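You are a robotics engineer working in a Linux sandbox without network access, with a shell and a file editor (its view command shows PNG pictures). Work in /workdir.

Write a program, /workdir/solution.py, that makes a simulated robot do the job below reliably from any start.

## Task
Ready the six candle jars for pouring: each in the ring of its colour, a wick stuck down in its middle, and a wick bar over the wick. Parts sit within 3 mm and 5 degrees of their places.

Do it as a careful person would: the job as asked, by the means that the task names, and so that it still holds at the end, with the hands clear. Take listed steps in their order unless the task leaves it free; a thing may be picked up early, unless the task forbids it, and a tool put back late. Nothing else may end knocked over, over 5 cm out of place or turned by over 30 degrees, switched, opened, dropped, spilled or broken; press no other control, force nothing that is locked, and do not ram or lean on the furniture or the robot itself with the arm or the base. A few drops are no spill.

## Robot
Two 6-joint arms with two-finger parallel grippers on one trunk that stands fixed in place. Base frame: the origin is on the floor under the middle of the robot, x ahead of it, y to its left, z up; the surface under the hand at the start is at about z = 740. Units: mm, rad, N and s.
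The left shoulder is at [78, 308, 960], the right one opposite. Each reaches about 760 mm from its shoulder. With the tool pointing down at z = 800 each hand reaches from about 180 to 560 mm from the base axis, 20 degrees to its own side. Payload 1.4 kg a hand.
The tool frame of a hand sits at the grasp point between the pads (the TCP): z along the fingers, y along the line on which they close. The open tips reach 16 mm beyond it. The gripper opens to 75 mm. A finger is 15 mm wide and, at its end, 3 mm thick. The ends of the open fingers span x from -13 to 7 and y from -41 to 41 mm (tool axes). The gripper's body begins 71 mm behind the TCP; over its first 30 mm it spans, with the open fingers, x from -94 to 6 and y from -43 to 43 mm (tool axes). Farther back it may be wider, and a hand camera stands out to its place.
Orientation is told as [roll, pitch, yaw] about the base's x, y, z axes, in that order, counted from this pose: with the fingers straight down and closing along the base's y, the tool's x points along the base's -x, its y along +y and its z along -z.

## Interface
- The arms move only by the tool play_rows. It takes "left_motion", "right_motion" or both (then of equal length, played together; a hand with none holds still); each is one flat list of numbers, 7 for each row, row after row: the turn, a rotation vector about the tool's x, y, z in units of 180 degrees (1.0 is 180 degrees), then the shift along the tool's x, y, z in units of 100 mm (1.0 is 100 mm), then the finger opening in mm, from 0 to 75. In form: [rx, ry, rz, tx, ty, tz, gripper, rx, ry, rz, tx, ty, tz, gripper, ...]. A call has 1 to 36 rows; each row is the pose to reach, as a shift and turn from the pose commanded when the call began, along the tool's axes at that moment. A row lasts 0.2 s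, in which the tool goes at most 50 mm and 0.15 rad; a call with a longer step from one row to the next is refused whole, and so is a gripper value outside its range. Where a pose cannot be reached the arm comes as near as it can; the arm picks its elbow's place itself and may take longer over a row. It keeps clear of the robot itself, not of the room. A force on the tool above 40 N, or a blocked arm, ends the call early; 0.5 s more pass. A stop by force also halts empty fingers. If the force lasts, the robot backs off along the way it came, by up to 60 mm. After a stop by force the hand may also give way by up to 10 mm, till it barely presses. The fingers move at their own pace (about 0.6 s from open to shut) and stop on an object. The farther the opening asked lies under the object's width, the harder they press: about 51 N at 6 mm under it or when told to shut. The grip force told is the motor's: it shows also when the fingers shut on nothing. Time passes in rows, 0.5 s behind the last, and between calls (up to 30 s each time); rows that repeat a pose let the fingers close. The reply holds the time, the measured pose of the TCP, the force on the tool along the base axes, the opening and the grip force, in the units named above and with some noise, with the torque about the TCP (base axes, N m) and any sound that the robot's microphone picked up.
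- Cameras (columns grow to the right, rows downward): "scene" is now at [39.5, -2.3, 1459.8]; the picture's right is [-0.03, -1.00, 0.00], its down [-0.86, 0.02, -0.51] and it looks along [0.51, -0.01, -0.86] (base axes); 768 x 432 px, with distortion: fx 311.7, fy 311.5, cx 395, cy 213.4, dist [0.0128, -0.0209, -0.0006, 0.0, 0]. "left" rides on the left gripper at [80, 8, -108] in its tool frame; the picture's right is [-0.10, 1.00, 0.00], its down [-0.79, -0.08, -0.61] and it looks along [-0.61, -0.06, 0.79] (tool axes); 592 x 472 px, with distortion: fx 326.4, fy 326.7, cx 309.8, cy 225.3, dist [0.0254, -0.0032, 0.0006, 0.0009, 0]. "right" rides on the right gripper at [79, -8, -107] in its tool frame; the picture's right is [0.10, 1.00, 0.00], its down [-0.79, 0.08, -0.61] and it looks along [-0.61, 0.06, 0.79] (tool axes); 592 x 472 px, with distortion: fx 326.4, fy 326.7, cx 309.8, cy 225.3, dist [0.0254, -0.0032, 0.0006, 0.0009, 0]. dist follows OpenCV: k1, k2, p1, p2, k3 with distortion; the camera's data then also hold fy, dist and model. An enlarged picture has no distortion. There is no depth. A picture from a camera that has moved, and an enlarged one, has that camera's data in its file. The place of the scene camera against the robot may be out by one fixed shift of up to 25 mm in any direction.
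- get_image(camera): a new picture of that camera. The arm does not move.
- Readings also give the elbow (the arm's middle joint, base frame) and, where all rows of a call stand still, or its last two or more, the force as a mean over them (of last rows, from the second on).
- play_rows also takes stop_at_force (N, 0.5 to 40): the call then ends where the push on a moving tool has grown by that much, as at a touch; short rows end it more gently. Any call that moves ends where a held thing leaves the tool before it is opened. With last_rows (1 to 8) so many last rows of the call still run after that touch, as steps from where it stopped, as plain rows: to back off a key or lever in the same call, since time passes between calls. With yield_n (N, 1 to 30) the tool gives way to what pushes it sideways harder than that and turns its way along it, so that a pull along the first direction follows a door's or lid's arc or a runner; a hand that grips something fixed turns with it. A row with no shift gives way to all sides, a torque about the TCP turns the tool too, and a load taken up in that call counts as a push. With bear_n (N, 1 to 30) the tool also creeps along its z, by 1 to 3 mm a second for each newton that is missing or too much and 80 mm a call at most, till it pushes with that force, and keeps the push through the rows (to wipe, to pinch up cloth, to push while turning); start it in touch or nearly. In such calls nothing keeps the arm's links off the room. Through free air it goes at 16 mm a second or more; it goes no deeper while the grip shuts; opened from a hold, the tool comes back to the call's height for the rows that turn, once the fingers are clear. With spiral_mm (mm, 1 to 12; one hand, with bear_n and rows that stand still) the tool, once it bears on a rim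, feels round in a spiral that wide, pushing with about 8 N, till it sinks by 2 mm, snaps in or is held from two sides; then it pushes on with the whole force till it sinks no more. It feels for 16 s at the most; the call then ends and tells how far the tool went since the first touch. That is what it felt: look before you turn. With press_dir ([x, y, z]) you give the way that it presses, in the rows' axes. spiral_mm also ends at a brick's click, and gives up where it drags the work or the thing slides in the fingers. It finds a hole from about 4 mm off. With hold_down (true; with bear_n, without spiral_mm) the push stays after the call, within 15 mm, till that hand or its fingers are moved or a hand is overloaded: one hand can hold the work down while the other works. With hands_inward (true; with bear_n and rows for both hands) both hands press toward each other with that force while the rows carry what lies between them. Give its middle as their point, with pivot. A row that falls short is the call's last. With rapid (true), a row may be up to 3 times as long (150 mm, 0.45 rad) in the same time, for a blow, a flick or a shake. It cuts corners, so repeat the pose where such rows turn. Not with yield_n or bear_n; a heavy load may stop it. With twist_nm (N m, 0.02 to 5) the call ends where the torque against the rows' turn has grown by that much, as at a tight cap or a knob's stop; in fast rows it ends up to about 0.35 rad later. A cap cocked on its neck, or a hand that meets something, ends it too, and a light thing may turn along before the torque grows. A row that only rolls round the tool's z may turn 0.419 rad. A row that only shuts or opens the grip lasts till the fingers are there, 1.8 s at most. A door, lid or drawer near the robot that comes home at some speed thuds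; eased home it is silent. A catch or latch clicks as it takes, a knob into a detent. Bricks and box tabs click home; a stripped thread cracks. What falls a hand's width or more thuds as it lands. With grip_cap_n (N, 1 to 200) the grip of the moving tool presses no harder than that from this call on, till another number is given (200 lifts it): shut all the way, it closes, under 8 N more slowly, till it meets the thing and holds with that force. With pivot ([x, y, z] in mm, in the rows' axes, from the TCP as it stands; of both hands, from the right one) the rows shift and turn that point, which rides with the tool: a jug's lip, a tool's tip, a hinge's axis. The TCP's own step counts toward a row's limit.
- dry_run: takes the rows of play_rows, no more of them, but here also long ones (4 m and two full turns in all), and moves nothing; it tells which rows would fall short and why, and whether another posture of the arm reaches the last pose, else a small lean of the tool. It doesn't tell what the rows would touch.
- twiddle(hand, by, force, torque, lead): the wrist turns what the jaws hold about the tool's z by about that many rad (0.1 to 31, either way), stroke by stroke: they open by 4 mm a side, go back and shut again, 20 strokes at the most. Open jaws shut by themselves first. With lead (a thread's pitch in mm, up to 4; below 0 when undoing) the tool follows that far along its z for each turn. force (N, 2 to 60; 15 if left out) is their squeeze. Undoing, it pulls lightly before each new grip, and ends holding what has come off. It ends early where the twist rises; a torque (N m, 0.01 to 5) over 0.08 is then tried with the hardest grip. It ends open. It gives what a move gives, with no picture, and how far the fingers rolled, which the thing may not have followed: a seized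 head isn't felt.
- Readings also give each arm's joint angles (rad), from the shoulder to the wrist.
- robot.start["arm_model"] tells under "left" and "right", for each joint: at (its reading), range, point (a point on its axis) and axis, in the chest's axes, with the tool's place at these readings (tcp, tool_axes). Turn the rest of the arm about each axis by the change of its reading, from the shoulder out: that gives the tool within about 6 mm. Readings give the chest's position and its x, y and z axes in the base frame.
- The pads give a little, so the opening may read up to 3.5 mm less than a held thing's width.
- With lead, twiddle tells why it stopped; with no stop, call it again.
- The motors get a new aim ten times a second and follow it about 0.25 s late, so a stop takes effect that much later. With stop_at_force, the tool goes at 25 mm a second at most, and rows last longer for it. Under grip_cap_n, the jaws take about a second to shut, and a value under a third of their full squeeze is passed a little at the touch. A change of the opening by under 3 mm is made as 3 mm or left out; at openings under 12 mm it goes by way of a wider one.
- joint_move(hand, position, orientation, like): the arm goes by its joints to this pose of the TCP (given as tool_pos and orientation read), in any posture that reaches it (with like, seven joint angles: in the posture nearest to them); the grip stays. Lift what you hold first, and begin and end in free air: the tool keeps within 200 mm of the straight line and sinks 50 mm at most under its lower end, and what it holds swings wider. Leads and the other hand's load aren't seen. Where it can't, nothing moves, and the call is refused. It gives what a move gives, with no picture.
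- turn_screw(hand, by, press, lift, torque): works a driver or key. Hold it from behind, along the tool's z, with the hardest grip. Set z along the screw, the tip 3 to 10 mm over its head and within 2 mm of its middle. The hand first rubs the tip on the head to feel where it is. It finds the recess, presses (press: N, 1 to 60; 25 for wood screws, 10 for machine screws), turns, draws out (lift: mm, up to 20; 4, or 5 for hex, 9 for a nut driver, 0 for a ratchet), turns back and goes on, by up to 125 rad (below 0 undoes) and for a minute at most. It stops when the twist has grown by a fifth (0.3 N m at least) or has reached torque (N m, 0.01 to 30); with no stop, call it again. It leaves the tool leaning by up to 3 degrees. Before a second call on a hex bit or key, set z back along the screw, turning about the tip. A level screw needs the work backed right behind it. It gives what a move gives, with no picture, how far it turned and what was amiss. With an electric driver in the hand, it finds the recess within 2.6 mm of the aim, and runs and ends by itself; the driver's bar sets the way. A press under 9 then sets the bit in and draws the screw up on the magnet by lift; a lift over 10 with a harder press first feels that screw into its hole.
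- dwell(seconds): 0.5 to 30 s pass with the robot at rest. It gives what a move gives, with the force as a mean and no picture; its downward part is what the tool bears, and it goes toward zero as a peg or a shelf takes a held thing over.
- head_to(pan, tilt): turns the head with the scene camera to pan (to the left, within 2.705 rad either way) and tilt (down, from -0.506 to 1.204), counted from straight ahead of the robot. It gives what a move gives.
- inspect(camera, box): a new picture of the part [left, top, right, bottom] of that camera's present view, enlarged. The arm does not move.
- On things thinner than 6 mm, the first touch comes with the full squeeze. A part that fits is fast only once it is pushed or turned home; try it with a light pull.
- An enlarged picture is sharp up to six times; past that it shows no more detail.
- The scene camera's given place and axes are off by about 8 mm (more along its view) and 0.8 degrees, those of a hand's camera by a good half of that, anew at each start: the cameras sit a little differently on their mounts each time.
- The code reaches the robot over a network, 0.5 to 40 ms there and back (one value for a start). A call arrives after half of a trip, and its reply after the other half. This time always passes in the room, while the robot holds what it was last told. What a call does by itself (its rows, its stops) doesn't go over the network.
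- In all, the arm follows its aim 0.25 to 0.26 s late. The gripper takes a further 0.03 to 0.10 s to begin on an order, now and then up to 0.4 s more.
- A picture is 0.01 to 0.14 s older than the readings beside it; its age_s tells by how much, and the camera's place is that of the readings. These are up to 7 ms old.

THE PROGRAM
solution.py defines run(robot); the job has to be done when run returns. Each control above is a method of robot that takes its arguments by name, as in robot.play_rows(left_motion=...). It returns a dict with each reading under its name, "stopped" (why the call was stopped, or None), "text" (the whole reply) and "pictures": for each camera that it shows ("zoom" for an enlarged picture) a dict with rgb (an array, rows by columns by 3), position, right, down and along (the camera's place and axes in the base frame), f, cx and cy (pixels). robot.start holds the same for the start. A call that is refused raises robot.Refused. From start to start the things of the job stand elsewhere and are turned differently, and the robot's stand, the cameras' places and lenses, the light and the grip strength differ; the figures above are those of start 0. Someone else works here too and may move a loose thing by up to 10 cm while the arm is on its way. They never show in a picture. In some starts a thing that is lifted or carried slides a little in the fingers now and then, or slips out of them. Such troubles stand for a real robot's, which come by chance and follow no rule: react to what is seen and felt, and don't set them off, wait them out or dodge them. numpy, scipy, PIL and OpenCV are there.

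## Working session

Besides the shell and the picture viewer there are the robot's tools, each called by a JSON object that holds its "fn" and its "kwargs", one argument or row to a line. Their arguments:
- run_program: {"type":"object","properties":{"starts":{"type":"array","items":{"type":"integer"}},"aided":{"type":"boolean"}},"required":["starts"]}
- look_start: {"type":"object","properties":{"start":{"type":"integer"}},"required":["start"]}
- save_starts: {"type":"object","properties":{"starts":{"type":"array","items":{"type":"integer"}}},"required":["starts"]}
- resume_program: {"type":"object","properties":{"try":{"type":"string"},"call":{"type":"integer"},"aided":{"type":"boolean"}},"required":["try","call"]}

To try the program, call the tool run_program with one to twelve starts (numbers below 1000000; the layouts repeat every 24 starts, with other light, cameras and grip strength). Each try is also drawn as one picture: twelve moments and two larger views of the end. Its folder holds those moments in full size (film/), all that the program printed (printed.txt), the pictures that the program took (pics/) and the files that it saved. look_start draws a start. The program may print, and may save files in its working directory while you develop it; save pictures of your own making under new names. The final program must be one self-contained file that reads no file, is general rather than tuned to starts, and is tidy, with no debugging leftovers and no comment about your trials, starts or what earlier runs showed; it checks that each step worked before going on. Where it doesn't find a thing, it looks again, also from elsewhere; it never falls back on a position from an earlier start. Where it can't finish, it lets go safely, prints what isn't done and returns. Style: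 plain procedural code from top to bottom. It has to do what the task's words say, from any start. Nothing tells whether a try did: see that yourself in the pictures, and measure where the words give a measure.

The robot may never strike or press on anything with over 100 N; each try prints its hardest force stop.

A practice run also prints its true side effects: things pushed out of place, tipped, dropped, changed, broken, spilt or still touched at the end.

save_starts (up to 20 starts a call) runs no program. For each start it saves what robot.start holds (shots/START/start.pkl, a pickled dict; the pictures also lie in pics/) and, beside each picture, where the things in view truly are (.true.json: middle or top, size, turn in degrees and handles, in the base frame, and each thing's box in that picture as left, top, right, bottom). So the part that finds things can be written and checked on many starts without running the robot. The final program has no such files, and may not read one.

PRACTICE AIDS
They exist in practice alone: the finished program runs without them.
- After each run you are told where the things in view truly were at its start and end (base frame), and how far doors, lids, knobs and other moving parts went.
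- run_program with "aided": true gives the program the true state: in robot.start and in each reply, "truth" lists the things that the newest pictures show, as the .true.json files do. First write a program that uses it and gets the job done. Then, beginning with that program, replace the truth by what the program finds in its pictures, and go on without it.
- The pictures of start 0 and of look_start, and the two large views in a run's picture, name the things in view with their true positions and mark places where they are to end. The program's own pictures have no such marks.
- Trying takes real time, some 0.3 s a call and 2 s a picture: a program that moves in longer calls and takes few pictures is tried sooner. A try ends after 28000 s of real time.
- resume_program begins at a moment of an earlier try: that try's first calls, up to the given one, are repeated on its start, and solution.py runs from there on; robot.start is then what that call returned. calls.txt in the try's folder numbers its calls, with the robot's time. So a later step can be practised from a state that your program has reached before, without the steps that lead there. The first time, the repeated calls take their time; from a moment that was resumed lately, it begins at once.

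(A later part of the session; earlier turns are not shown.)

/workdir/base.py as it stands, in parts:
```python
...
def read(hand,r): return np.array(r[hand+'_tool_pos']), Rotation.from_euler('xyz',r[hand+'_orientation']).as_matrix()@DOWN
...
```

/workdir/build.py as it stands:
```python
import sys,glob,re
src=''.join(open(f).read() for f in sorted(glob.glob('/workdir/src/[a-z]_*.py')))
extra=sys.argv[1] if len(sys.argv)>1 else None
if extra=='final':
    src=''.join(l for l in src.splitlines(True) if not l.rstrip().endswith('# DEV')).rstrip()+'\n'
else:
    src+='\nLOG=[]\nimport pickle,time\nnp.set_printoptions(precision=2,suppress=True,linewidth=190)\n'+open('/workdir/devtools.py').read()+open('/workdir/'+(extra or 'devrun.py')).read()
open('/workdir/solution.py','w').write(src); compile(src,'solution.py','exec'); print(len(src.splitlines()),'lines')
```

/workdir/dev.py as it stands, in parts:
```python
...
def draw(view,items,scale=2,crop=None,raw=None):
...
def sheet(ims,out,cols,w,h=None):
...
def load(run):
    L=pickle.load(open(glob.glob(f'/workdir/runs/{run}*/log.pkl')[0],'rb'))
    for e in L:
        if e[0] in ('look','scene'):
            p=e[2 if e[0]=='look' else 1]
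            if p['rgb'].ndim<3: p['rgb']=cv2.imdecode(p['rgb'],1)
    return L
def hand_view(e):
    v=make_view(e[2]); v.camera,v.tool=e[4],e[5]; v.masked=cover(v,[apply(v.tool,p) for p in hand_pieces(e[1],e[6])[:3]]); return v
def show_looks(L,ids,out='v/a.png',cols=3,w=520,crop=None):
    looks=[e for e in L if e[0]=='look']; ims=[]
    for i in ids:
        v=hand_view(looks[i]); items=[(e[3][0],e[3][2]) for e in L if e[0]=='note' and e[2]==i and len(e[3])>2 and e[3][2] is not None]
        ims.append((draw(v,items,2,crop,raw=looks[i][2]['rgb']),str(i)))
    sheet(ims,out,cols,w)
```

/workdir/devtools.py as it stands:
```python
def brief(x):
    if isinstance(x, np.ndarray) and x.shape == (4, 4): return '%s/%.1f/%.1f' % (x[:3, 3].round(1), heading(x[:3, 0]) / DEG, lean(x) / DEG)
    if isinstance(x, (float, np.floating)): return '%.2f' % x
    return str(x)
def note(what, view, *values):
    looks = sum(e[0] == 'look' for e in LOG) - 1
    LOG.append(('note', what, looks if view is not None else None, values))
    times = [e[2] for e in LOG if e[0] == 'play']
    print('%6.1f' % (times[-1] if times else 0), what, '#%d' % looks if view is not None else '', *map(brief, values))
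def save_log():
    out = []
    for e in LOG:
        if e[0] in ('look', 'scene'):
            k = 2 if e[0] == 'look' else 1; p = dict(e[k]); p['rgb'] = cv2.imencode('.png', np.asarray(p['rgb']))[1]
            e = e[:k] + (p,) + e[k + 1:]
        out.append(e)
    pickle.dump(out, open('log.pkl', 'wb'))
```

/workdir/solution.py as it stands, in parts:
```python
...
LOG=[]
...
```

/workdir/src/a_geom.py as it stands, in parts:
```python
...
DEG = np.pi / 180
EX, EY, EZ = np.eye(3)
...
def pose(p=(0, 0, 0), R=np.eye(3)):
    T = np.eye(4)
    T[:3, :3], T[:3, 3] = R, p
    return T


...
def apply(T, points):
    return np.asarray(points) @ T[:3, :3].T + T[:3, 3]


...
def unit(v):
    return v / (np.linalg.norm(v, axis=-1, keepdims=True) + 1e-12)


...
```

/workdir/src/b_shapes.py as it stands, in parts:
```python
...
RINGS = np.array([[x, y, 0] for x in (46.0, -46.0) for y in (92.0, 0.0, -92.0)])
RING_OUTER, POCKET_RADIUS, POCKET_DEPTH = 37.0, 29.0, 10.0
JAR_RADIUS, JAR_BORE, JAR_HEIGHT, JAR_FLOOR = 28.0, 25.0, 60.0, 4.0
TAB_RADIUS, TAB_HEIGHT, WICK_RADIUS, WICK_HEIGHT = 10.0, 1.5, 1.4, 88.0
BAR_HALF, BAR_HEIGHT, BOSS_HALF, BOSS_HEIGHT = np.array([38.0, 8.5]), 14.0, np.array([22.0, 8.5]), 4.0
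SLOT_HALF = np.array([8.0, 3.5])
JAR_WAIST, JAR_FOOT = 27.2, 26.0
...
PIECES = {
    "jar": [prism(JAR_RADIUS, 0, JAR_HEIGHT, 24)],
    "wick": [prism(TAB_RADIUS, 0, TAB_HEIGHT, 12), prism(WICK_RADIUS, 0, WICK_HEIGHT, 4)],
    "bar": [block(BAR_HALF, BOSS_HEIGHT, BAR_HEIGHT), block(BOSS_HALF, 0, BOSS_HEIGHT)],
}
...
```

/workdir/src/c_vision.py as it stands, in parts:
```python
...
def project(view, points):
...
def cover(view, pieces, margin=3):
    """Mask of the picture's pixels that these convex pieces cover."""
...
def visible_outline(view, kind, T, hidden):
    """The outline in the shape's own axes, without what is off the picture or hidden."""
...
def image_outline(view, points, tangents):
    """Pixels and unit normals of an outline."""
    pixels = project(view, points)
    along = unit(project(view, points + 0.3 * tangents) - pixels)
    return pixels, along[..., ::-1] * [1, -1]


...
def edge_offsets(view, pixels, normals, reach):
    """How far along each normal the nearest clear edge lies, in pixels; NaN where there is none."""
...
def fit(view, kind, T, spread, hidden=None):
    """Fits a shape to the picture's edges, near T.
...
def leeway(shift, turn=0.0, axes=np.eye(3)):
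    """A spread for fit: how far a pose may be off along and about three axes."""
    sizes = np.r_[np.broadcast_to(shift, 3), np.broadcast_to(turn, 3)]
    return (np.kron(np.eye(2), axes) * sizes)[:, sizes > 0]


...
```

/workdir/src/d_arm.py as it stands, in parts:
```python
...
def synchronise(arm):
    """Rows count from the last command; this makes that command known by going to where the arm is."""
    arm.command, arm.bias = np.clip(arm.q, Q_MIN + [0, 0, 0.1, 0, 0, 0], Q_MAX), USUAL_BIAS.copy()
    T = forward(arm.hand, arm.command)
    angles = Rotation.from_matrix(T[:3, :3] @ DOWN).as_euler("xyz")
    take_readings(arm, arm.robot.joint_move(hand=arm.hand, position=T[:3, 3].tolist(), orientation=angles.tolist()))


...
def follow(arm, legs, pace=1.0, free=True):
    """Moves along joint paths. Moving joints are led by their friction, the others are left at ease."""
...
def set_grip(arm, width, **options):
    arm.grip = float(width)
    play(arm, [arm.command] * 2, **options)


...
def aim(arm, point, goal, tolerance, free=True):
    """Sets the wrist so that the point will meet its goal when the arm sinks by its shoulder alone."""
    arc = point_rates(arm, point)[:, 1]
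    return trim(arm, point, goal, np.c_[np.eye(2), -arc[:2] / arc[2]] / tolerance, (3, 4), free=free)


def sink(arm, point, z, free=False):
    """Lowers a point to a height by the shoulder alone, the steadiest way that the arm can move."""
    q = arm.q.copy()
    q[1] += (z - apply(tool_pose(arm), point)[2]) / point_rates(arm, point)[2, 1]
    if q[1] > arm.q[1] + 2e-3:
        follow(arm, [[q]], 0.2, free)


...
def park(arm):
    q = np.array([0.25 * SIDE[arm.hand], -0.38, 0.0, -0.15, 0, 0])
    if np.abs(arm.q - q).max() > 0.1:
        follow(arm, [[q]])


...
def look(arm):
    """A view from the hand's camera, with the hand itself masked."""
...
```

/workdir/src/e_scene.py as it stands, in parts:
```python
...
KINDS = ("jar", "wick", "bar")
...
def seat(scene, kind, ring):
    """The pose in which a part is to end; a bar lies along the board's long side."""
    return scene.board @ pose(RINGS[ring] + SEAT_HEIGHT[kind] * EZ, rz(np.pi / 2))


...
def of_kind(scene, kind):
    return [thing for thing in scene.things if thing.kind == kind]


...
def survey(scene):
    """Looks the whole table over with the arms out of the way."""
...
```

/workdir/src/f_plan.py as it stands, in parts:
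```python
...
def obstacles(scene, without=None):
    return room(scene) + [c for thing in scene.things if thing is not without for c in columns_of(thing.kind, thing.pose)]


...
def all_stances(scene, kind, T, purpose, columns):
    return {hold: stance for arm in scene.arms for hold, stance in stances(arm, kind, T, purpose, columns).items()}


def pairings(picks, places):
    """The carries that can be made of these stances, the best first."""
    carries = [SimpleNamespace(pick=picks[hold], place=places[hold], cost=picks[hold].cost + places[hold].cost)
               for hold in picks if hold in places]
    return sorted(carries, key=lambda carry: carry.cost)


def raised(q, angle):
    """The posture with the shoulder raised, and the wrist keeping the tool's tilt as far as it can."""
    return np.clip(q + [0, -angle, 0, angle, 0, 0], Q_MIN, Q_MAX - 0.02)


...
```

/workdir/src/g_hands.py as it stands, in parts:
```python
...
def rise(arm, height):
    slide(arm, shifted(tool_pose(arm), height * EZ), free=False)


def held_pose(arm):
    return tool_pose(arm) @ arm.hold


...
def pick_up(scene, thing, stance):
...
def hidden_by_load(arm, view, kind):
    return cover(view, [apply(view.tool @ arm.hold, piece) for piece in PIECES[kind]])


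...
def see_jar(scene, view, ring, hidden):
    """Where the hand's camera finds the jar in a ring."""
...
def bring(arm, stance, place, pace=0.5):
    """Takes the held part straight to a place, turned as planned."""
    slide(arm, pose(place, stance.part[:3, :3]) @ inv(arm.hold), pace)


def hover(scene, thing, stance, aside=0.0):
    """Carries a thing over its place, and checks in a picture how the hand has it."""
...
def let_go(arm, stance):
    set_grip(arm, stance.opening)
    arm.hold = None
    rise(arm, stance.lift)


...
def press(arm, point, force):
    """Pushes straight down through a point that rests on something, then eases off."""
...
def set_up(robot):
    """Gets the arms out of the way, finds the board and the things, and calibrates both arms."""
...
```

```bash
cd /workdir; sed -n 19,85p runs/015_start0/printed.txt; python3 - <<'E'
from dev import *
L=load('015')
import collections
print(collections.Counter(k for e in L if e[0]=='play' for k in e[8]))
for e in L:
    if e[0]=='play' and ('sound' in e[8]['text'] or 'click' in e[8]['text'] or 'hear' in e[8]['text']): print(e[2],[l for l in e[8]['text'].splitlines() if 'sound' in l or 'click' in l or 'hear' in l])
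looks=[e for e in L if e[0]=='look']; print(len(looks)); print(looks[31][7])
show_looks(L,range(20,32),cols=4,w=400)
E
```

```text
  67.9 PLAN  jar 1 left 5.70 [517.4 206.5 782. ]/168.4/134.0 [ 571.4 -113.6  792. ]/141.0/134.0
  94.3 pick #20 jar [517.4 206.5 740. ]/0.0/0.0 [516.7 206.4 739.7]/0.0/0.0 0.80
  99.7 grip  jar [30.34  0.12 30.57] 54.40
 104.5 held #21 jar [ 566.8 -111.1  789. ]/-38.8/1.2 [ 567.4 -112.9  789.7]/-38.8/0.1 0.78 45
 104.5 board #21 board [ 525.4 -114.4  760. ]/0.9/0.0 [ 525.6 -114.7  761.2]/0.9/0.1 0.96 112
 106.1 held #22 jar [ 567.  -113.1  763.6]/-39.1/1.0 [ 567.1 -113.   763.7]/-39.1/0.9 0.84 45
 106.1 board #22 board [ 525.4 -114.4  760. ]/0.9/0.0 [ 525.1 -114.5  761.2]/0.9/0.2 0.97 122
 106.1 goal2  [-0.47  0.19  0.  ]
 107.5 aimed  [ 0.55 -1.23 12.87]
 108.8 entered  [-1.32  0.09  6.81]
 109.6 down  [ 0.58 -0.18  3.3 ] 0.47
 118.0 PLAN  wick 1 right 1.75 [ 408.1 -444.2  815. ]/157.5/155.0 [ 571.4 -113.6  824. ]/-160.0/155.0
 122.5 pick #24 wick [ 408.1 -444.2  745. ]/0.0/0.0 [ 408.7 -446.6  745.1]/0.0/0.0 0.87
 127.3 grip  wick [29.15 -0.43 62.7 ] 1.70
 133.6 held #25 wick [ 572.3 -113.9  820. ]/19.8/0.3 [ 572.8 -113.4  820.5]/19.8/0.9 0.88 58
 133.6 jar #25 jar [ 571.4 -113.6  750. ]/0.0/0.0 [ 570.6 -113.8  752. ]/0.0/0.0 0.91 132
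 135.7 jar #26 jar [ 571.4 -113.6  750. ]/0.0/0.0 [ 570.3 -114.2  751.7]/0.0/0.0 0.73 132
 135.7 goal2  [-0.21 -0.45 -0.29]
 139.9 aimed  [1.68 0.24 6.09]
 141.2 down  [ 0.2  -0.42  0.88] 0.03
 142.3 press  0.50 [ 570.46 -114.71  755.78] [0.  0.6 7.1] [-1.76 36.11 24.06 36.72  2.87  0.55]
 143.7 press  1.00 [ 568.72 -115.15  754.57] [-7.8 -2.5  9.5] [ 0.12 73.76 46.22 67.91  1.85  0.39]
 144.8 press  1.00 [ 569.19 -115.4   754.78] [-3.1 -0.6 10.8] [-0.64 74.26 45.8  69.2   3.6   0.44]
 146.0 press  0.00 [ 571.46 -113.99  757.48] [9.1 3.2 2.8] [-0.51  0.09  1.08  3.47  0.25  0.62]
 153.2 PLAN  bar 1 right 10.00 [ 567.4 -434.6  759.5]/-169.0/147.0 [ 570.1 -117.7  825.5]/-86.5/146.8
 158.8 pick #28 bar [ 571.4 -433.8  740. ]/11.0/0.0 [ 571.8 -434.9  740.2]/11.4/0.0 0.92
 163.7 grip  bar [ 8.15  0.55 18.05] 16.40
 170.0 held #29 bar [ 551.5 -116.   847.2]/90.7/3.6 [ 551.5 -115.8  847.7]/90.7/3.5 0.89 46
 170.0 jar #29 jar [ 571.4 -113.6  750. ]/0.0/0.0 [ 570.9 -113.3  752. ]/0.0/0.0 0.82 134
 170.0 wick #29 wick [ 570.9 -113.3  756. ]/0.0/0.0 [ 570.  -113.3  756. ]/-0.0/0.4 0.75 32
 176.2 aimed  [1.06 0.58 6.88]
 177.6 entered  [-0.14 -0.04 -2.74]
 179.1 held #30 bar [ 571.4 -113.5  817.6]/90.9/4.2 [ 571.1 -113.8  817.9]/91.0/4.3 0.89 45
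 179.1 jar #30 jar [ 571.4 -113.6  750. ]/0.0/0.0 [ 570.5 -113.6  751.5]/0.0/0.0 0.72 129
 179.1 goal2  [-0.35 -0.32 -0.52]
 182.0 aimed  [ 2.13  0.97 10.76]
 183.3 down  [0.56 0.49 0.86] 3.85
 191.2 PLAN  jar 5 left 5.76 [685.9 164.6 782. ]/167.8/134.0 [ 480.9 -207.1  792. ]/129.7/134.0
 196.2 pick #32 jar [685.9 164.6 740. ]/0.0/0.0 [686.3 164.  740.9]/0.0/0.0 0.75
 202.3 grip  jar [31.33 -0.6  28.77] 53.80
 208.9 held #33 jar [ 476.9 -203.1  788.1]/-50.0/1.6 [ 476.3 -203.9  788.6]/-50.0/1.3 0.78 46
 208.9 board #33 board [ 525.4 -114.4  760. ]/0.9/0.0 [ 525.4 -115.   760.9]/1.0/0.1 0.94 85
 210.5 held #34 jar [ 475.7 -204.5  761.6]/-50.5/1.3 [ 475.7 -204.9  761.1]/-50.5/1.0 0.67 46
 210.5 board #34 board [ 525.4 -114.4  760. ]/0.9/0.0 [ 525.2 -114.6  761. ]/0.9/0.2 0.98 86
 210.5 goal2  [-0.29  0.44  0.17]
 212.4 aimed  [ 1.01 -0.9  13.35]
 213.7 entered  [-0.89  1.2   4.34]
 214.6 down  [0.43 0.01 3.2 ] 0.67
 223.2 PLAN  wick 5 right 0.07 [ 351.2 -427.6  815. ]/156.3/175.0 [ 480.9 -207.1  824. ]/-167.6/175.0
 226.9 pick #36 wick [ 351.2 -427.6  745. ]/0.0/0.0 [ 351.1 -428.5  745. ]/0.0/0.0 0.77
 231.7 grip  wick [ 4.11 -0.04 68.7 ] 1.70
 237.2 held #37 wick [ 483.5 -204.5  819.3]/12.3/0.6 [ 483.6 -204.2  819.7]/12.3/0.9 0.85 52
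 237.2 jar #37 jar [ 480.9 -207.1  750. ]/0.0/0.0 [ 481.8 -207.7  751.6]/0.0/0.0 0.88 144
 239.0 jar #38 jar [ 480.9 -207.1  750. ]/0.0/0.0 [ 481.8 -208.7  751.8]/0.0/0.0 0.79 116
 239.0 goal2  [ 0.04 -1.02  0.21]
 243.4 aimed  [3.86 0.73 7.79]
 244.6 down  [0.82 0.02 1.32] 0.36
 245.7 press  0.50 [ 482.7  -208.14  756.84] [1.2 0.6 2.2] [ -1.79  30.36  15.41 -14.1    1.19   0.45]
 246.8 press  1.00 [ 482.42 -208.33  755.84] [-1.9  0.4 10.7] [ -0.41  59.34  30.43 -27.19   1.7    0.22]
 248.0 press  1.00 [ 482.52 -208.29  755.94] [-1.6  0.1  9.7] [ -0.57  58.72  31.93 -28.3    1.65   0.25]
 249.1 press  0.00 [ 482.83 -207.63  757.63] [-2.1 -0.2  0. ] [ 0.04  1.19 -0.16 -0.43 -0.85  0.57]
 256.0 PLAN  bar 5 right 2.76 [ 568.2 -376.2  759.5]/-173.6/165.0 [ 481.  -211.1  825.5]/-89.1/165.0
 261.0 pick #40 bar [ 572.1 -375.7  740. ]/6.4/0.0 [ 572.4 -376.4  740.2]/6.5/0.0 0.99
 265.8 grip  bar [ 3.53  0.02 20.82] 16.40
 272.4 held #41 bar [ 457.  -208.9  845.8]/90.7/0.9 [ 457.1 -208.8  846.3]/90.6/1.1 0.63 52
 272.4 jar #41 jar [ 480.9 -207.1  750. ]/0.0/0.0 [ 481.4 -207.1  751.6]/0.0/0.0 0.74 122
 272.4 wick #41 wick [ 481.4 -207.1  755.6]/0.0/0.0 [ 481.2 -207.1  755.6]/-0.0/0.0 0.63 43
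Counter({'stopped': 140, 'text': 140, 'time_s': 140, 'left_tool_pos': 140, 'left_orientation': 140, 'left_wrist_force': 140, 'left_wrist_torque': 140, 'left_width': 140, 'left_grasp_force': 140, 'left_joint angles': 140, 'left_elbow': 140, 'right_tool_pos': 140, 'right_orientation': 140, 'right_wrist_force': 140, 'right_wrist_torque': 140, 'right_width': 140, 'right_grasp_force': 140, 'right_joint angles': 140, 'right_elbow': 140, 'chest position': 140, 'chest axes': 140, 'head pan, tilt': 140, 'truth': 140, "right joints allow a turn about the tool's z of": 97, "left joints allow a turn about the tool's z of": 43, 'left_mean force': 14, 'right_mean force': 14})
44
[{'name': 'candle jar', 'centre': [565.0, -110.0, 782.0], 'size': [56.0, 55.0, 60.0], 'yaw': -72.0, 'tilt': 0, 'foot_top_z': [752.0, 812.0]}, {'name': 'tabbed wick', 'centre': [377.0, -306.0, 789.0], 'size': [20.0, 20.0, 88.0], 'yaw': -108.0, 'tilt': 0, 'foot_top_z': [745.0, 833.0]}, {'name': 'wick bar', 'centre': [559.0, -293.0, 747.0], 'size': [76.0, 17.0, 14.0], 'yaw': 13.0, 'tilt': 0, 'foot_top_z': [740.0, 754.0]}, {'name': 'candle jar', 'centre': [303.0, -108.0, 770.0], 'size': [56.0, 55.0, 60.0], 'yaw': 122.0, 'tilt': 0, 'foot_top_z': [740.0, 800.0]}, {'name': 'tabbed wick', 'centre': [359.0, -363.0, 789.0], 'size': [20.0, 20.0, 88.0], 'yaw': -108.0, 'tilt': 0, 'foot_top_z': [745.0, 833.0]}, {'name': 'wick bar', 'centre': [562.0, -372.0, 747.0], 'size': [76.0, 17.0, 14.0], 'yaw': 5.0, 'tilt': 0, 'foot_top_z': [740.0, 754.0]}, {'name': 'candle jar', 'centre': [685.0, 166.0, 770.0], 'size': [56.0, 55.0, 60.0], 'yaw': -120.0, 'tilt': 0, 'foot_top_z': [740.0, 800.0]}, {'name': 'tabbed wick', 'centre': [340.0, -420.0, 789.0], 'size': [20.0, 20.0, 88.0], 'yaw': -108.0, 'tilt': 0, 'foot_top_z': [745.0, 833.0]},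 {'name': 'wick bar', 'centre': [663.0, -318.0, 747.0], 'size': [76.0, 17.0, 14.0], 'yaw': -85.0, 'tilt': 0, 'foot_top_z': [740.0, 754.0]}, {'name': 'candle jar', 'centre': [578.0, 342.0, 770.0], 'size': [56.0, 55.0, 60.0], 'yaw': -28.0, 'tilt': 0, 'foot_top_z': [740.0, 800.0]}, {'name': 'tabbed wick', 'centre': [434.0, -324.0, 789.0], 'size': [20.0, 20.0, 88.0], 'yaw': -108.0, 'tilt': 0, 'foot_top_z': [745.0, 833.0]}, {'name': 'wick bar', 'centre': [565.0, -111.0, 815.0], 'size': [76.0, 17.0, 14.0], 'yaw': 90.0, 'tilt': 0, 'foot_top_z': [808.0, 822.0]}, {'name': 'candle jar', 'centre': [350.0, 404.0, 770.0], 'size': [56.0, 55.0, 60.0], 'yaw': -88.0, 'tilt': 0, 'foot_top_z': [740.0, 800.0]}, {'name': 'tabbed wick', 'centre': [416.0, -381.0, 789.0], 'size': [20.0, 20.0, 88.0], 'yaw': -108.0, 'tilt': 0, 'foot_top_z': [745.0, 833.0]}, {'name': 'wick bar', 'centre': [656.0, -503.0, 747.0], 'size': [76.0, 17.0, 14.0], 'yaw': -13.0, 'tilt': 0, 'foot_top_z': [740.0, 754.0]}, {'name': 'candle jar', 'centre': [402.0, 80.0, 770.0], 'size': [56.0, 55.0, 60.0], 'yaw': 150.0, 'tilt': 0, 'foot_top_z': [740.0, 800.0]}]
```

View /workdir/v/a.png

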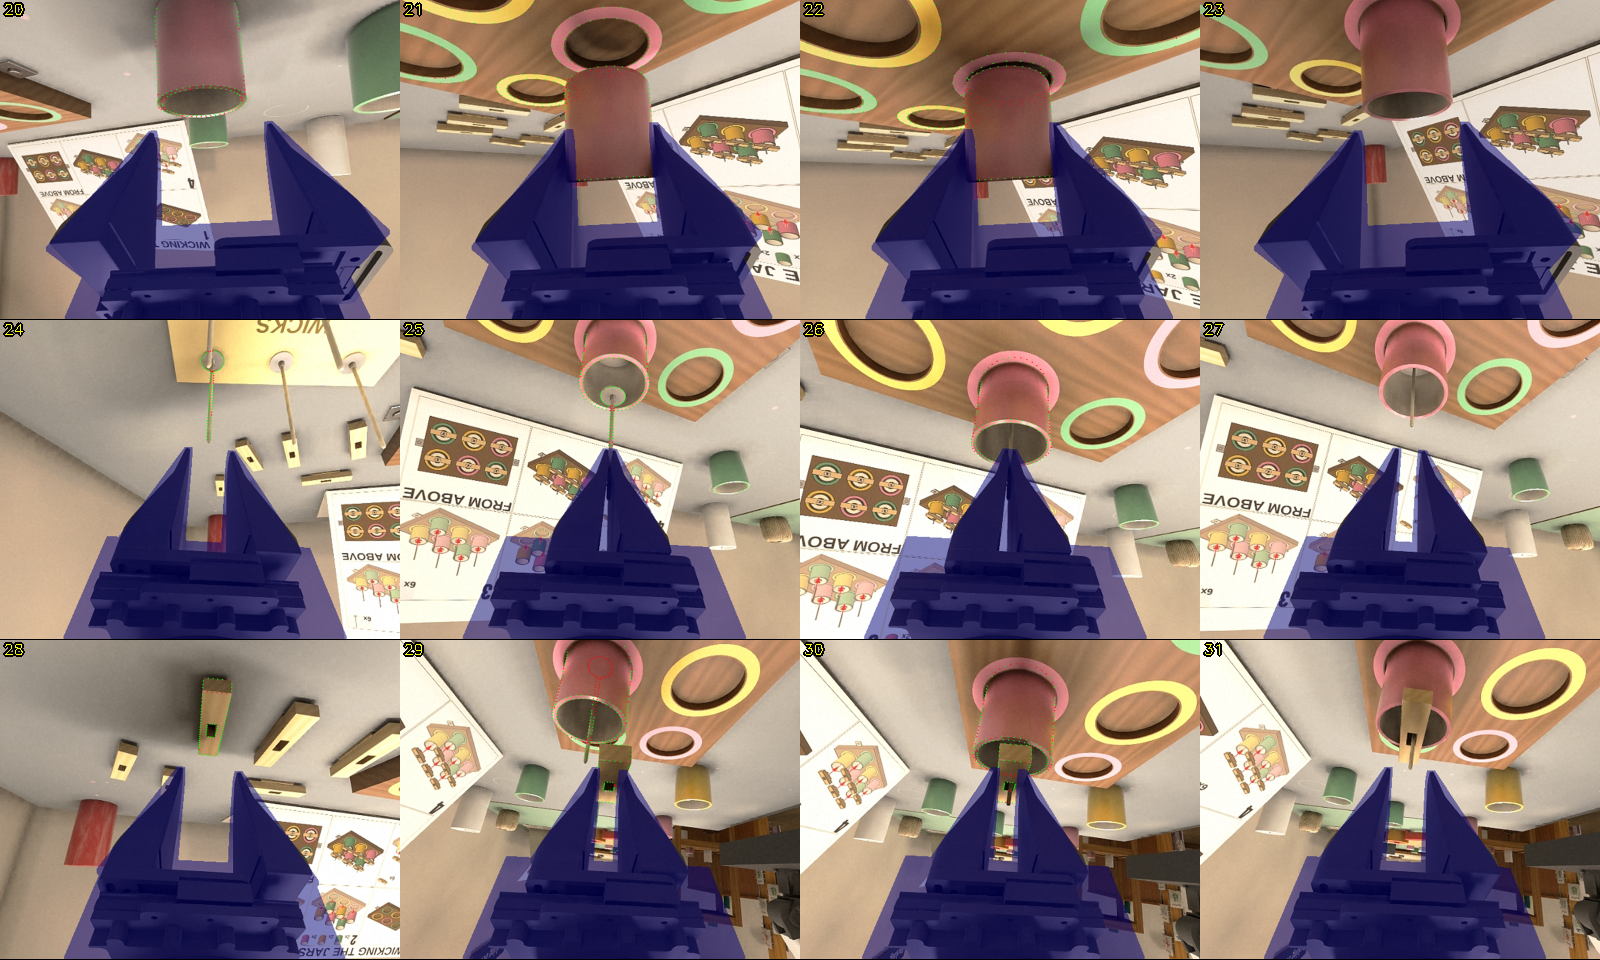

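```bash
cd /workdir && python3 - <<'E'
from dev import *
L=load('015'); looks=[e for e in L if e[0]=='look']
ims=[]
for i in (20,21,25,29,41,42):
    v=hand_view(looks[i]); items=[(e[3][0],e[3][2]) for e in L if e[0]=='note' and e[2]==i and len(e[3])>2 and e[3][0]!='board']
    ims.append((draw(v,items,4,12,raw=looks[i][2]['rgb'])[::-1,::-1],str(i)))
sheet(ims,'v/a.png',3,520,620)
# poster
best=[(i,looks[i][2]['rgb']) for i in (25,27)]
sheet([cv2.resize(im[150:472,:330][::-1,::-1,::-1],None,fx=2.4,fy=2.4,interpolation=cv2.INTER_CUBIC) for i,im in best],'v/b.png',2,790,770)
E
```

```text
(no output)
```

View /workdir/v/a.png

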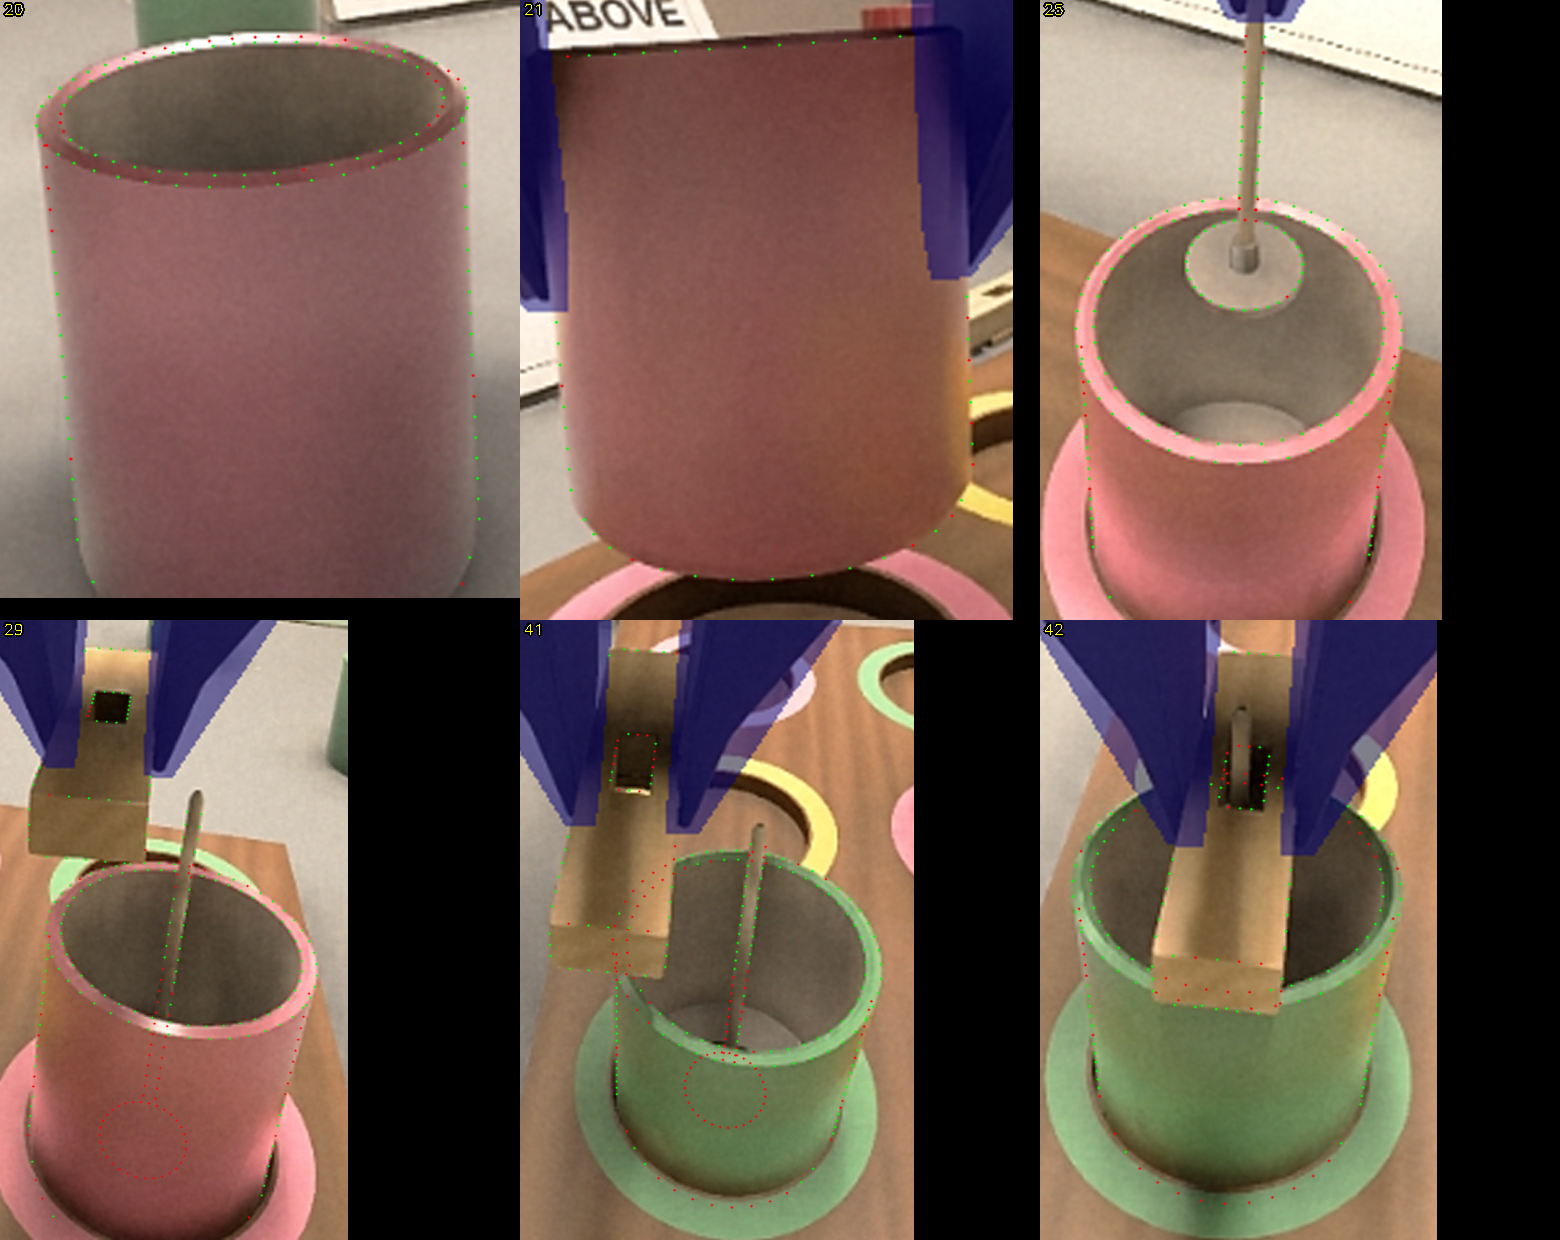

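View /workdir/v/b.png

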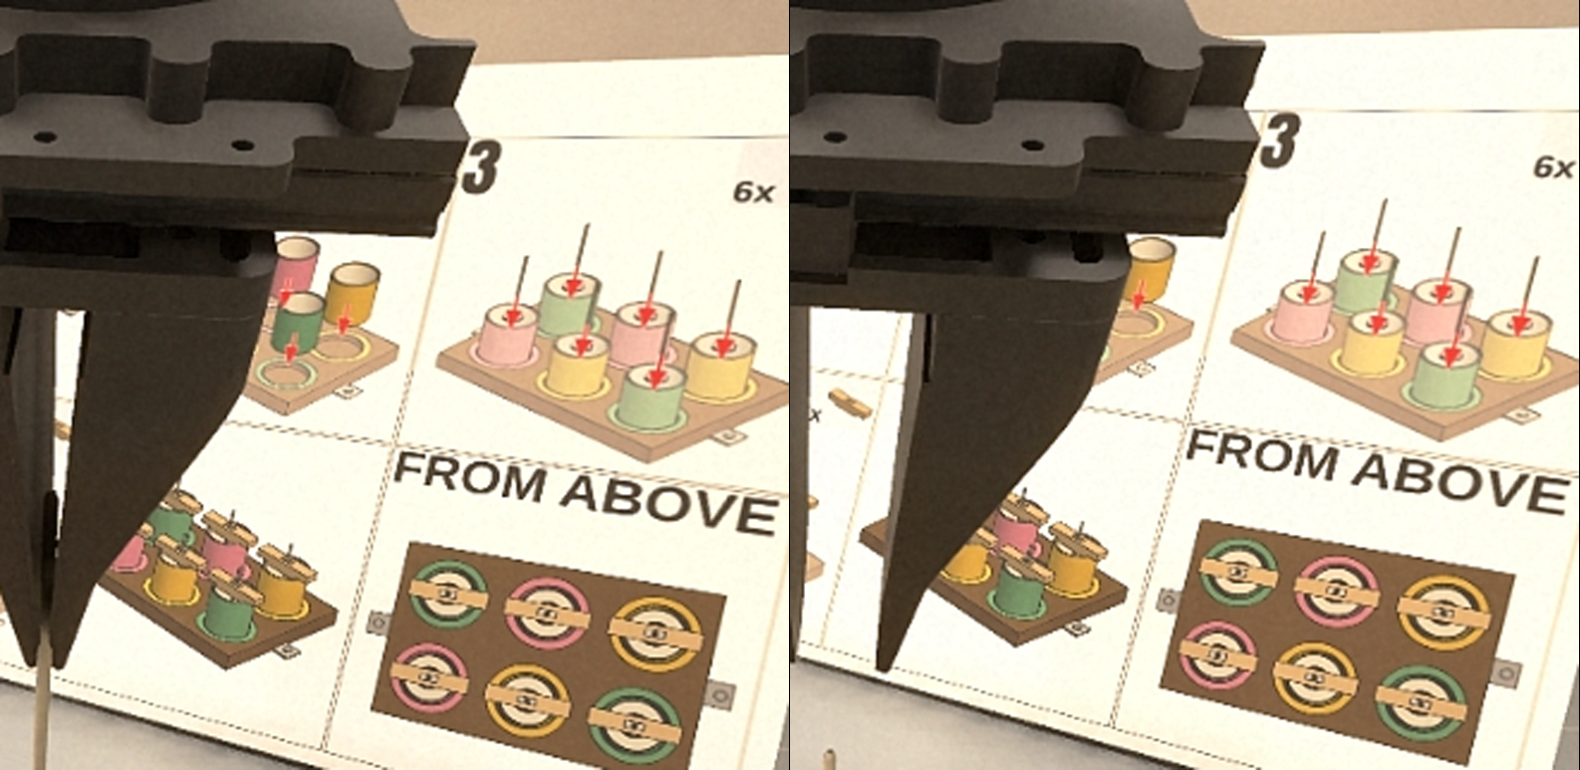

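```bash
cd /workdir && python3 - <<'E'
p='devtools.py'; s=open(p).read()
s=s.replace("*map(brief, values))\n","*map(brief, values), file=open('notes.txt', 'a'))\n")
open(p,'w').write(s)
p='src/b_shapes.py'; s=open(p).read()
s=s.replace("37.0, 29.0, 10.0","37.0, 29.0, 8.0").replace("28.0, 25.0, 60.0, 4.0","28.0, 25.0, 60.0, 6.0").replace("SLOT_HALF = np.array([8.0, 3.5])","SLOT_HALF = np.array([8.0, 4.0])")
open(p,'w').write(s)
E
cat > exp8.py <<'E'
def tz(robot):
    tr=[e for e in LOG if e[0]=='play'][-1][8]['truth']
    return [(t['name'][-4:],t['centre'],t['tilt']) for t in tr if t['centre'][2]>(771 if 'jar' in t['name'] else 790)]
def test_wick(scene, thing, stance, ring):
    arm = stance.arm
    view = hover(scene, thing, stance)
    goal = apply(see_jar(scene, view, ring, hidden_by_load(arm, view, "wick")), JAR_FLOOR * EZ)
    foot = arm.hold[:3, 3]
    for force in (0,2,4,6,9,12,16,20,25):
        bring(arm, stance, goal + 9 * EZ)
        aim(arm, foot, goal, 0.6)
        sink(arm, foot, goal[2] - 1)
        if force: press(arm, foot, force)
        note('TRUTH down',None,force,tz(scene.robot))
        rise(arm,8); look(arm); set_grip(arm,0)
        t=tz(scene.robot); note('TRUTH up',None,force,held_pose(arm)[:3,3]-goal,t)
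        if max(x[1][2] for x in t if 'jar' in x[0])>783: break
    bring(arm, stance, goal)
    let_go(arm, stance)
def run(robot):
    try:
        scene=set_up(robot); survey(scene)
        for ring in (5,2):
          for kind in KINDS[:2]:
            places=all_stances(scene,kind,seat(scene,kind,ring),'place',obstacles(scene)); best=None
            for t in of_kind(scene,kind):
                if t.ring is None and ring in t.rings:
                    c=pairings(all_stances(scene,kind,t.pose,'pick',obstacles(scene,t)),places)
                    if c and (best is None or c[0].cost<best[0].cost): best=(c[0],t)
            c,t=best; note('PLAN',None,kind,ring,c.pick.arm.hand,c.cost,c.pick.tool,c.place.tool)
            synchronise(c.pick.arm)
            pick_up(scene,t,c.pick); (place_jar if kind=='jar' else test_wick)(scene,t,c.place,ring)
            look(c.pick.arm)
            t.pose,t.ring=seat(scene,kind,ring),ring
            follow(c.pick.arm,[[raised(c.pick.arm.q,.3)]]); park(c.pick.arm)
    except Exception:
        import traceback; print(traceback.format_exc())
    save_log()
E
python3 build.py exp8.py
```

```text
1378 lines
```

{"fn": "run_program", "kwargs": {
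  "starts": [3],
  "aided": true
}}

```text
start 3: the program ran to its end; ended at 101 s after 62 calls; force stops 0; side effects: cd jar3 is still touched; picture: runs/016_start3/film.png
truly, at the start (base frame, mm): candle jar middle [319.0, 328.0, 770.0], turned -21.0 degrees; tabbed wick middle [345.0, -209.0, 789.0], turned -109.0 degrees; wick bar middle [600.0, -210.0, 747.0], turned -5.0 degrees; candle jar middle [355.0, 40.0, 770.0], turned -156.0 degrees; tabbed wick middle [326.0, -266.0, 789.0], turned -109.0 degrees; wick bar middle [568.0, -252.0, 747.0], turned -1.0 degrees; candle jar middle [493.0, 372.0, 770.0], turned -174.0 degrees; tabbed wick middle [306.0, -323.0, 789.0], turned -109.0 degrees; wick bar middle [521.0, -307.0, 747.0], turned 15.0 degrees; candle jar middle [505.0, 233.0, 770.0], turned -49.0 degrees; tabbed wick middle [402.0, -229.0, 789.0], turned -109.0 degrees; wick bar middle [504.0, -383.0, 747.0], turned -24.0 degrees; candle jar middle [728.0, 324.0, 770.0], turned -63.0 degrees; tabbed wick middle [383.0, -286.0, 789.0], turned -109.0 degrees; wick bar middle [674.0, -332.0, 747.0], turned -17.0 degrees; candle jar middle [635.0, 302.0, 770.0], turned 92.0 degrees
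truly, at the end (base frame, mm): tabbed wick middle [345.0, -209.0, 789.0], turned -109.0 degrees; wick bar middle [600.0, -210.0, 747.0], turned -5.0 degrees; candle jar middle [355.0, 40.0, 770.0], turned -156.0 degrees; tabbed wick middle [326.0, -266.0, 789.0], turned -109.0 degrees; wick bar middle [568.0, -252.0, 747.0], turned -1.0 degrees; candle jar middle [493.0, 372.0, 770.0], turned -174.0 degrees; tabbed wick middle [306.0, -323.0, 789.0], turned -109.0 degrees; wick bar middle [521.0, -307.0, 747.0], turned 15.0 degrees; candle jar middle [472.0, -99.0, 823.0], turned -84.0 degrees; tabbed wick middle [402.0, -229.0, 789.0], turned -109.0 degrees; wick bar middle [504.0, -383.0, 747.0], turned -24.0 degrees; candle jar middle [728.0, 324.0, 770.0], turned -63.0 degrees; tabbed wick middle [383.0, -286.0, 789.0], turned -109.0 degrees; wick bar middle [674.0, -332.0, 747.0], turned -17.0 degrees; tabbed wick middle [363.0, -342.0, 789.0], turned -109.0 degrees; wick bar middle [548.0, -460.0, 747.0], turned 168.0 degrees
Traceback (most recent call last):
  File "solution.py", line 1372, in run
    pick_up(scene,t,c.pick); (place_jar if kind=='jar' else test_wick)(scene,t,c.place,ring)
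                             ~~~~~~~~~~~~~~~~~~~~~~~~~~~~~~~~~~~~~~~~~^^^^^^^^^^^^^^^^^^^^^^
  File "solution.py", line 1236, in place_jar
    goal = see_ring(scene, arm, hover(scene, thing, stance), ring)
                                ~~~~~^^^^^^^^^^^^^^^^^^^^^^
  File "solution.py", line 1224, in hover
    see_held(arm, view, thing.kind)
    ~~~~~~~~^^^^^^^^^^^^^^^^^^^^^^^
  File "solution.py", line 1181, in see_held
    raise Trouble("the %s is not seen in the hand" % kind)
<run_path>.Trouble: the jar is not seen in the hand
```

```bash
cd /workdir && grep -E "TRUTH|PLAN|press  1" runs/016*/notes.txt | cut -c1-220; python3 - <<'E'
from dev import *
L=load('016')
seen=set()
for e in L:
    if e[0]=='play':
        for l in e[8]['text'].splitlines():
            k=l.split(':')[0]
            if k not in seen and k not in e[8]: seen.add(k); print(e[2],l[:200])
E
```

```text
  66.3 PLAN  jar 5 left 2.66 [520.2 244.8 782. ]/173.2/147.0 [492.6 -90.5 794. ]/137.9/147.0
```

```bash
cd /workdir && cat runs/016*/notes.txt; python3 - <<'E'
from dev import *
L=load('016'); show_looks(L,[20,21],cols=2,w=780)
E
```

```text
  66.3 PLAN  jar 5 left 2.66 [520.2 244.8 782. ]/173.2/147.0 [492.6 -90.5 794. ]/137.9/147.0
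  90.7 pick #20 jar [520.2 244.8 740. ]/0.0/0.0 [520.3 244.  739.9]/0.0/0.0 0.59
  96.0 grip  jar [23.04 -0.04 35.18] 54.40
 100.7 held #21 jar [489.3 -86.7 793.6]/-42.0/0.8 [489.  -88.  795.1]/-42.0/0.2 0.56 96
 100.7 held #21 jar [489.3 -86.7 793.6]/-42.0/0.8 [490.1 -88.5 794.9]/-42.0/0.1 0.48 95
```

View /workdir/v/a.png

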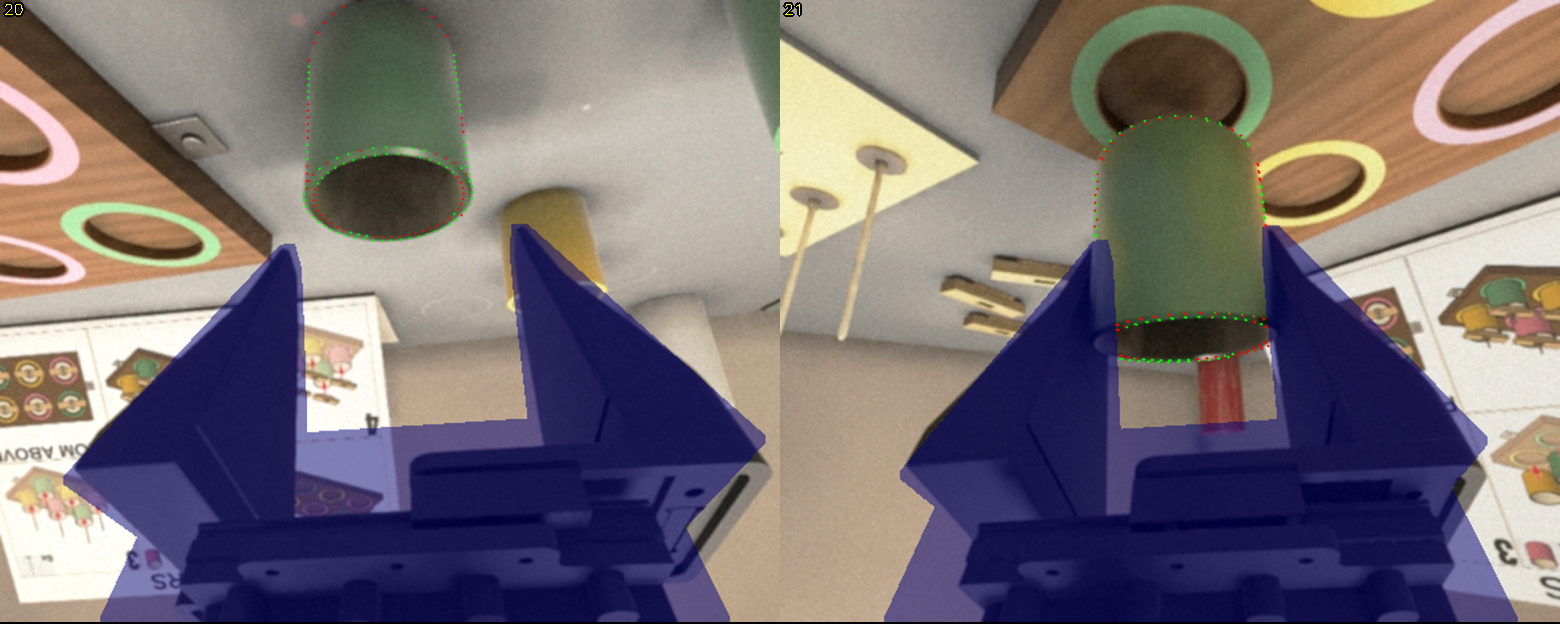

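```bash
cd /workdir && cat > t15.py <<'E'
from dev import *
import dev
G=dev.__dict__
cases=[]
for run in ('015','016'):
    L=load(run); looks=[e for e in L if e[0]=='look']
    for e in L:
        if e[0]=='note' and e[2] is not None and e[3][0] in KINDS and e[3][2] is not None:
            v=hand_view(looks[e[2]]); hid=np.zeros_like(v.masked)
            for f in L:
                if f[0]=='note' and f[2]==e[2] and f[1]=='held' and e[1]!='held': hid|=cover(v,[apply(f[3][2],p) for p in PIECES[f[3][0]]])
            cases.append((run,e[1],e[3][0],v,e[3][2],hid))
def refine(v,kind,T,hid):
    s=G['search']; G['search']=lambda v,k,T,sp,h: np.zeros(sp.shape[1])
    r=fit(v,kind,T,leeway(1.0,(.5*DEG,.5*DEG,.5*DEG*(kind=='bar'))),hid); G['search']=s; return r
# signed residuals by family
fam={}
for run,what,kind,v,T,hid in cases:
    r=refine(v,kind,T,hid); l,t=visible_outline(v,kind,r.pose,hid|v.masked)
    P=apply(r.pose,l); px,n=image_outline(v,P,t@r.pose[:3,:3].T); o=edge_offsets(v,px,n,3.0)
    rad=unit(l*[1,1,0]); rho=np.hypot(l[:,0],l[:,1])
    if kind=='bar':
        along=np.abs(t[:,0])>.9; rad=np.where(along[:,None],np.sign(l)*[0,1,0],np.sign(l)*[1,0,0])
    rate=((project(v,P+.1*rad@r.pose[:3,:3].T)-px)*n).sum(1)*10
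    for li,ti,ri,oi,ra in zip(l,t,rho,o,rate):
        if abs(ra)<1.0: continue
        if kind=='jar': key=('jar','flank%d'%(li[2]//20) if abs(ti[2])>.9 else 'r%.0f'%ri)
        elif kind=='wick': key=('wick','rod' if abs(ti[2])>.9 else 'tab')
        else: key=('bar','slot' if abs(li[0])<8.1 and abs(li[1])<4.1 else 'body','side' if abs(ti[0])>.9 else 'end' if abs(ti[1])>.9 else 'vert','z%.0f'%li[2] if abs(ti[2])<.5 else '')
        fam.setdefault(key,[]).append(oi/ra)
for k in sorted(fam):
    a=np.array(fam[k]); b=a[np.isfinite(a)]
    if len(b)>3: print(k,len(a),'found %.2f'%(len(b)/len(a)),np.percentile(b,[10,25,50,75,90]))
E
python3 t15.py
```

```text
('bar', 'body', 'end', 'z14') 35 found 0.86 [-0.    0.07  0.17  0.45  0.58]
('bar', 'body', 'end', 'z4') 30 found 0.90 [-0.29 -0.26 -0.19 -0.1  -0.  ]
('bar', 'body', 'side', 'z14') 137 found 0.98 [-0.07 -0.01  0.05  0.11  0.17]
('bar', 'slot', 'end', 'z14') 24 found 0.88 [-0.49 -0.19  0.03  0.18  0.27]
('bar', 'slot', 'side', 'z14') 72 found 0.86 [-0.9  -0.57 -0.5  -0.4  -0.33]
('jar', 'flank0') 204 found 0.94 [-0.6  -0.28 -0.11 -0.01  0.09]
('jar', 'flank1') 192 found 0.89 [-0.77 -0.14  0.1   0.31  0.43]
('jar', 'flank2') 150 found 0.95 [-0.48  0.07  0.41  0.6   0.74]
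('jar', 'r25') 432 found 0.91 [-0.36 -0.14 -0.06  0.03  0.15]
('jar', 'r26') 187 found 0.80 [-0.69 -0.29  0.07  0.37  0.68]
('jar', 'r28') 431 found 0.94 [-0.49 -0.09  0.02  0.11  0.3 ]
('wick', 'rod') 254 found 0.82 [-0.88 -0.23 -0.08  0.02  0.13]
('wick', 'tab') 192 found 0.62 [-0.05  0.02  0.12  0.19  0.46]
```

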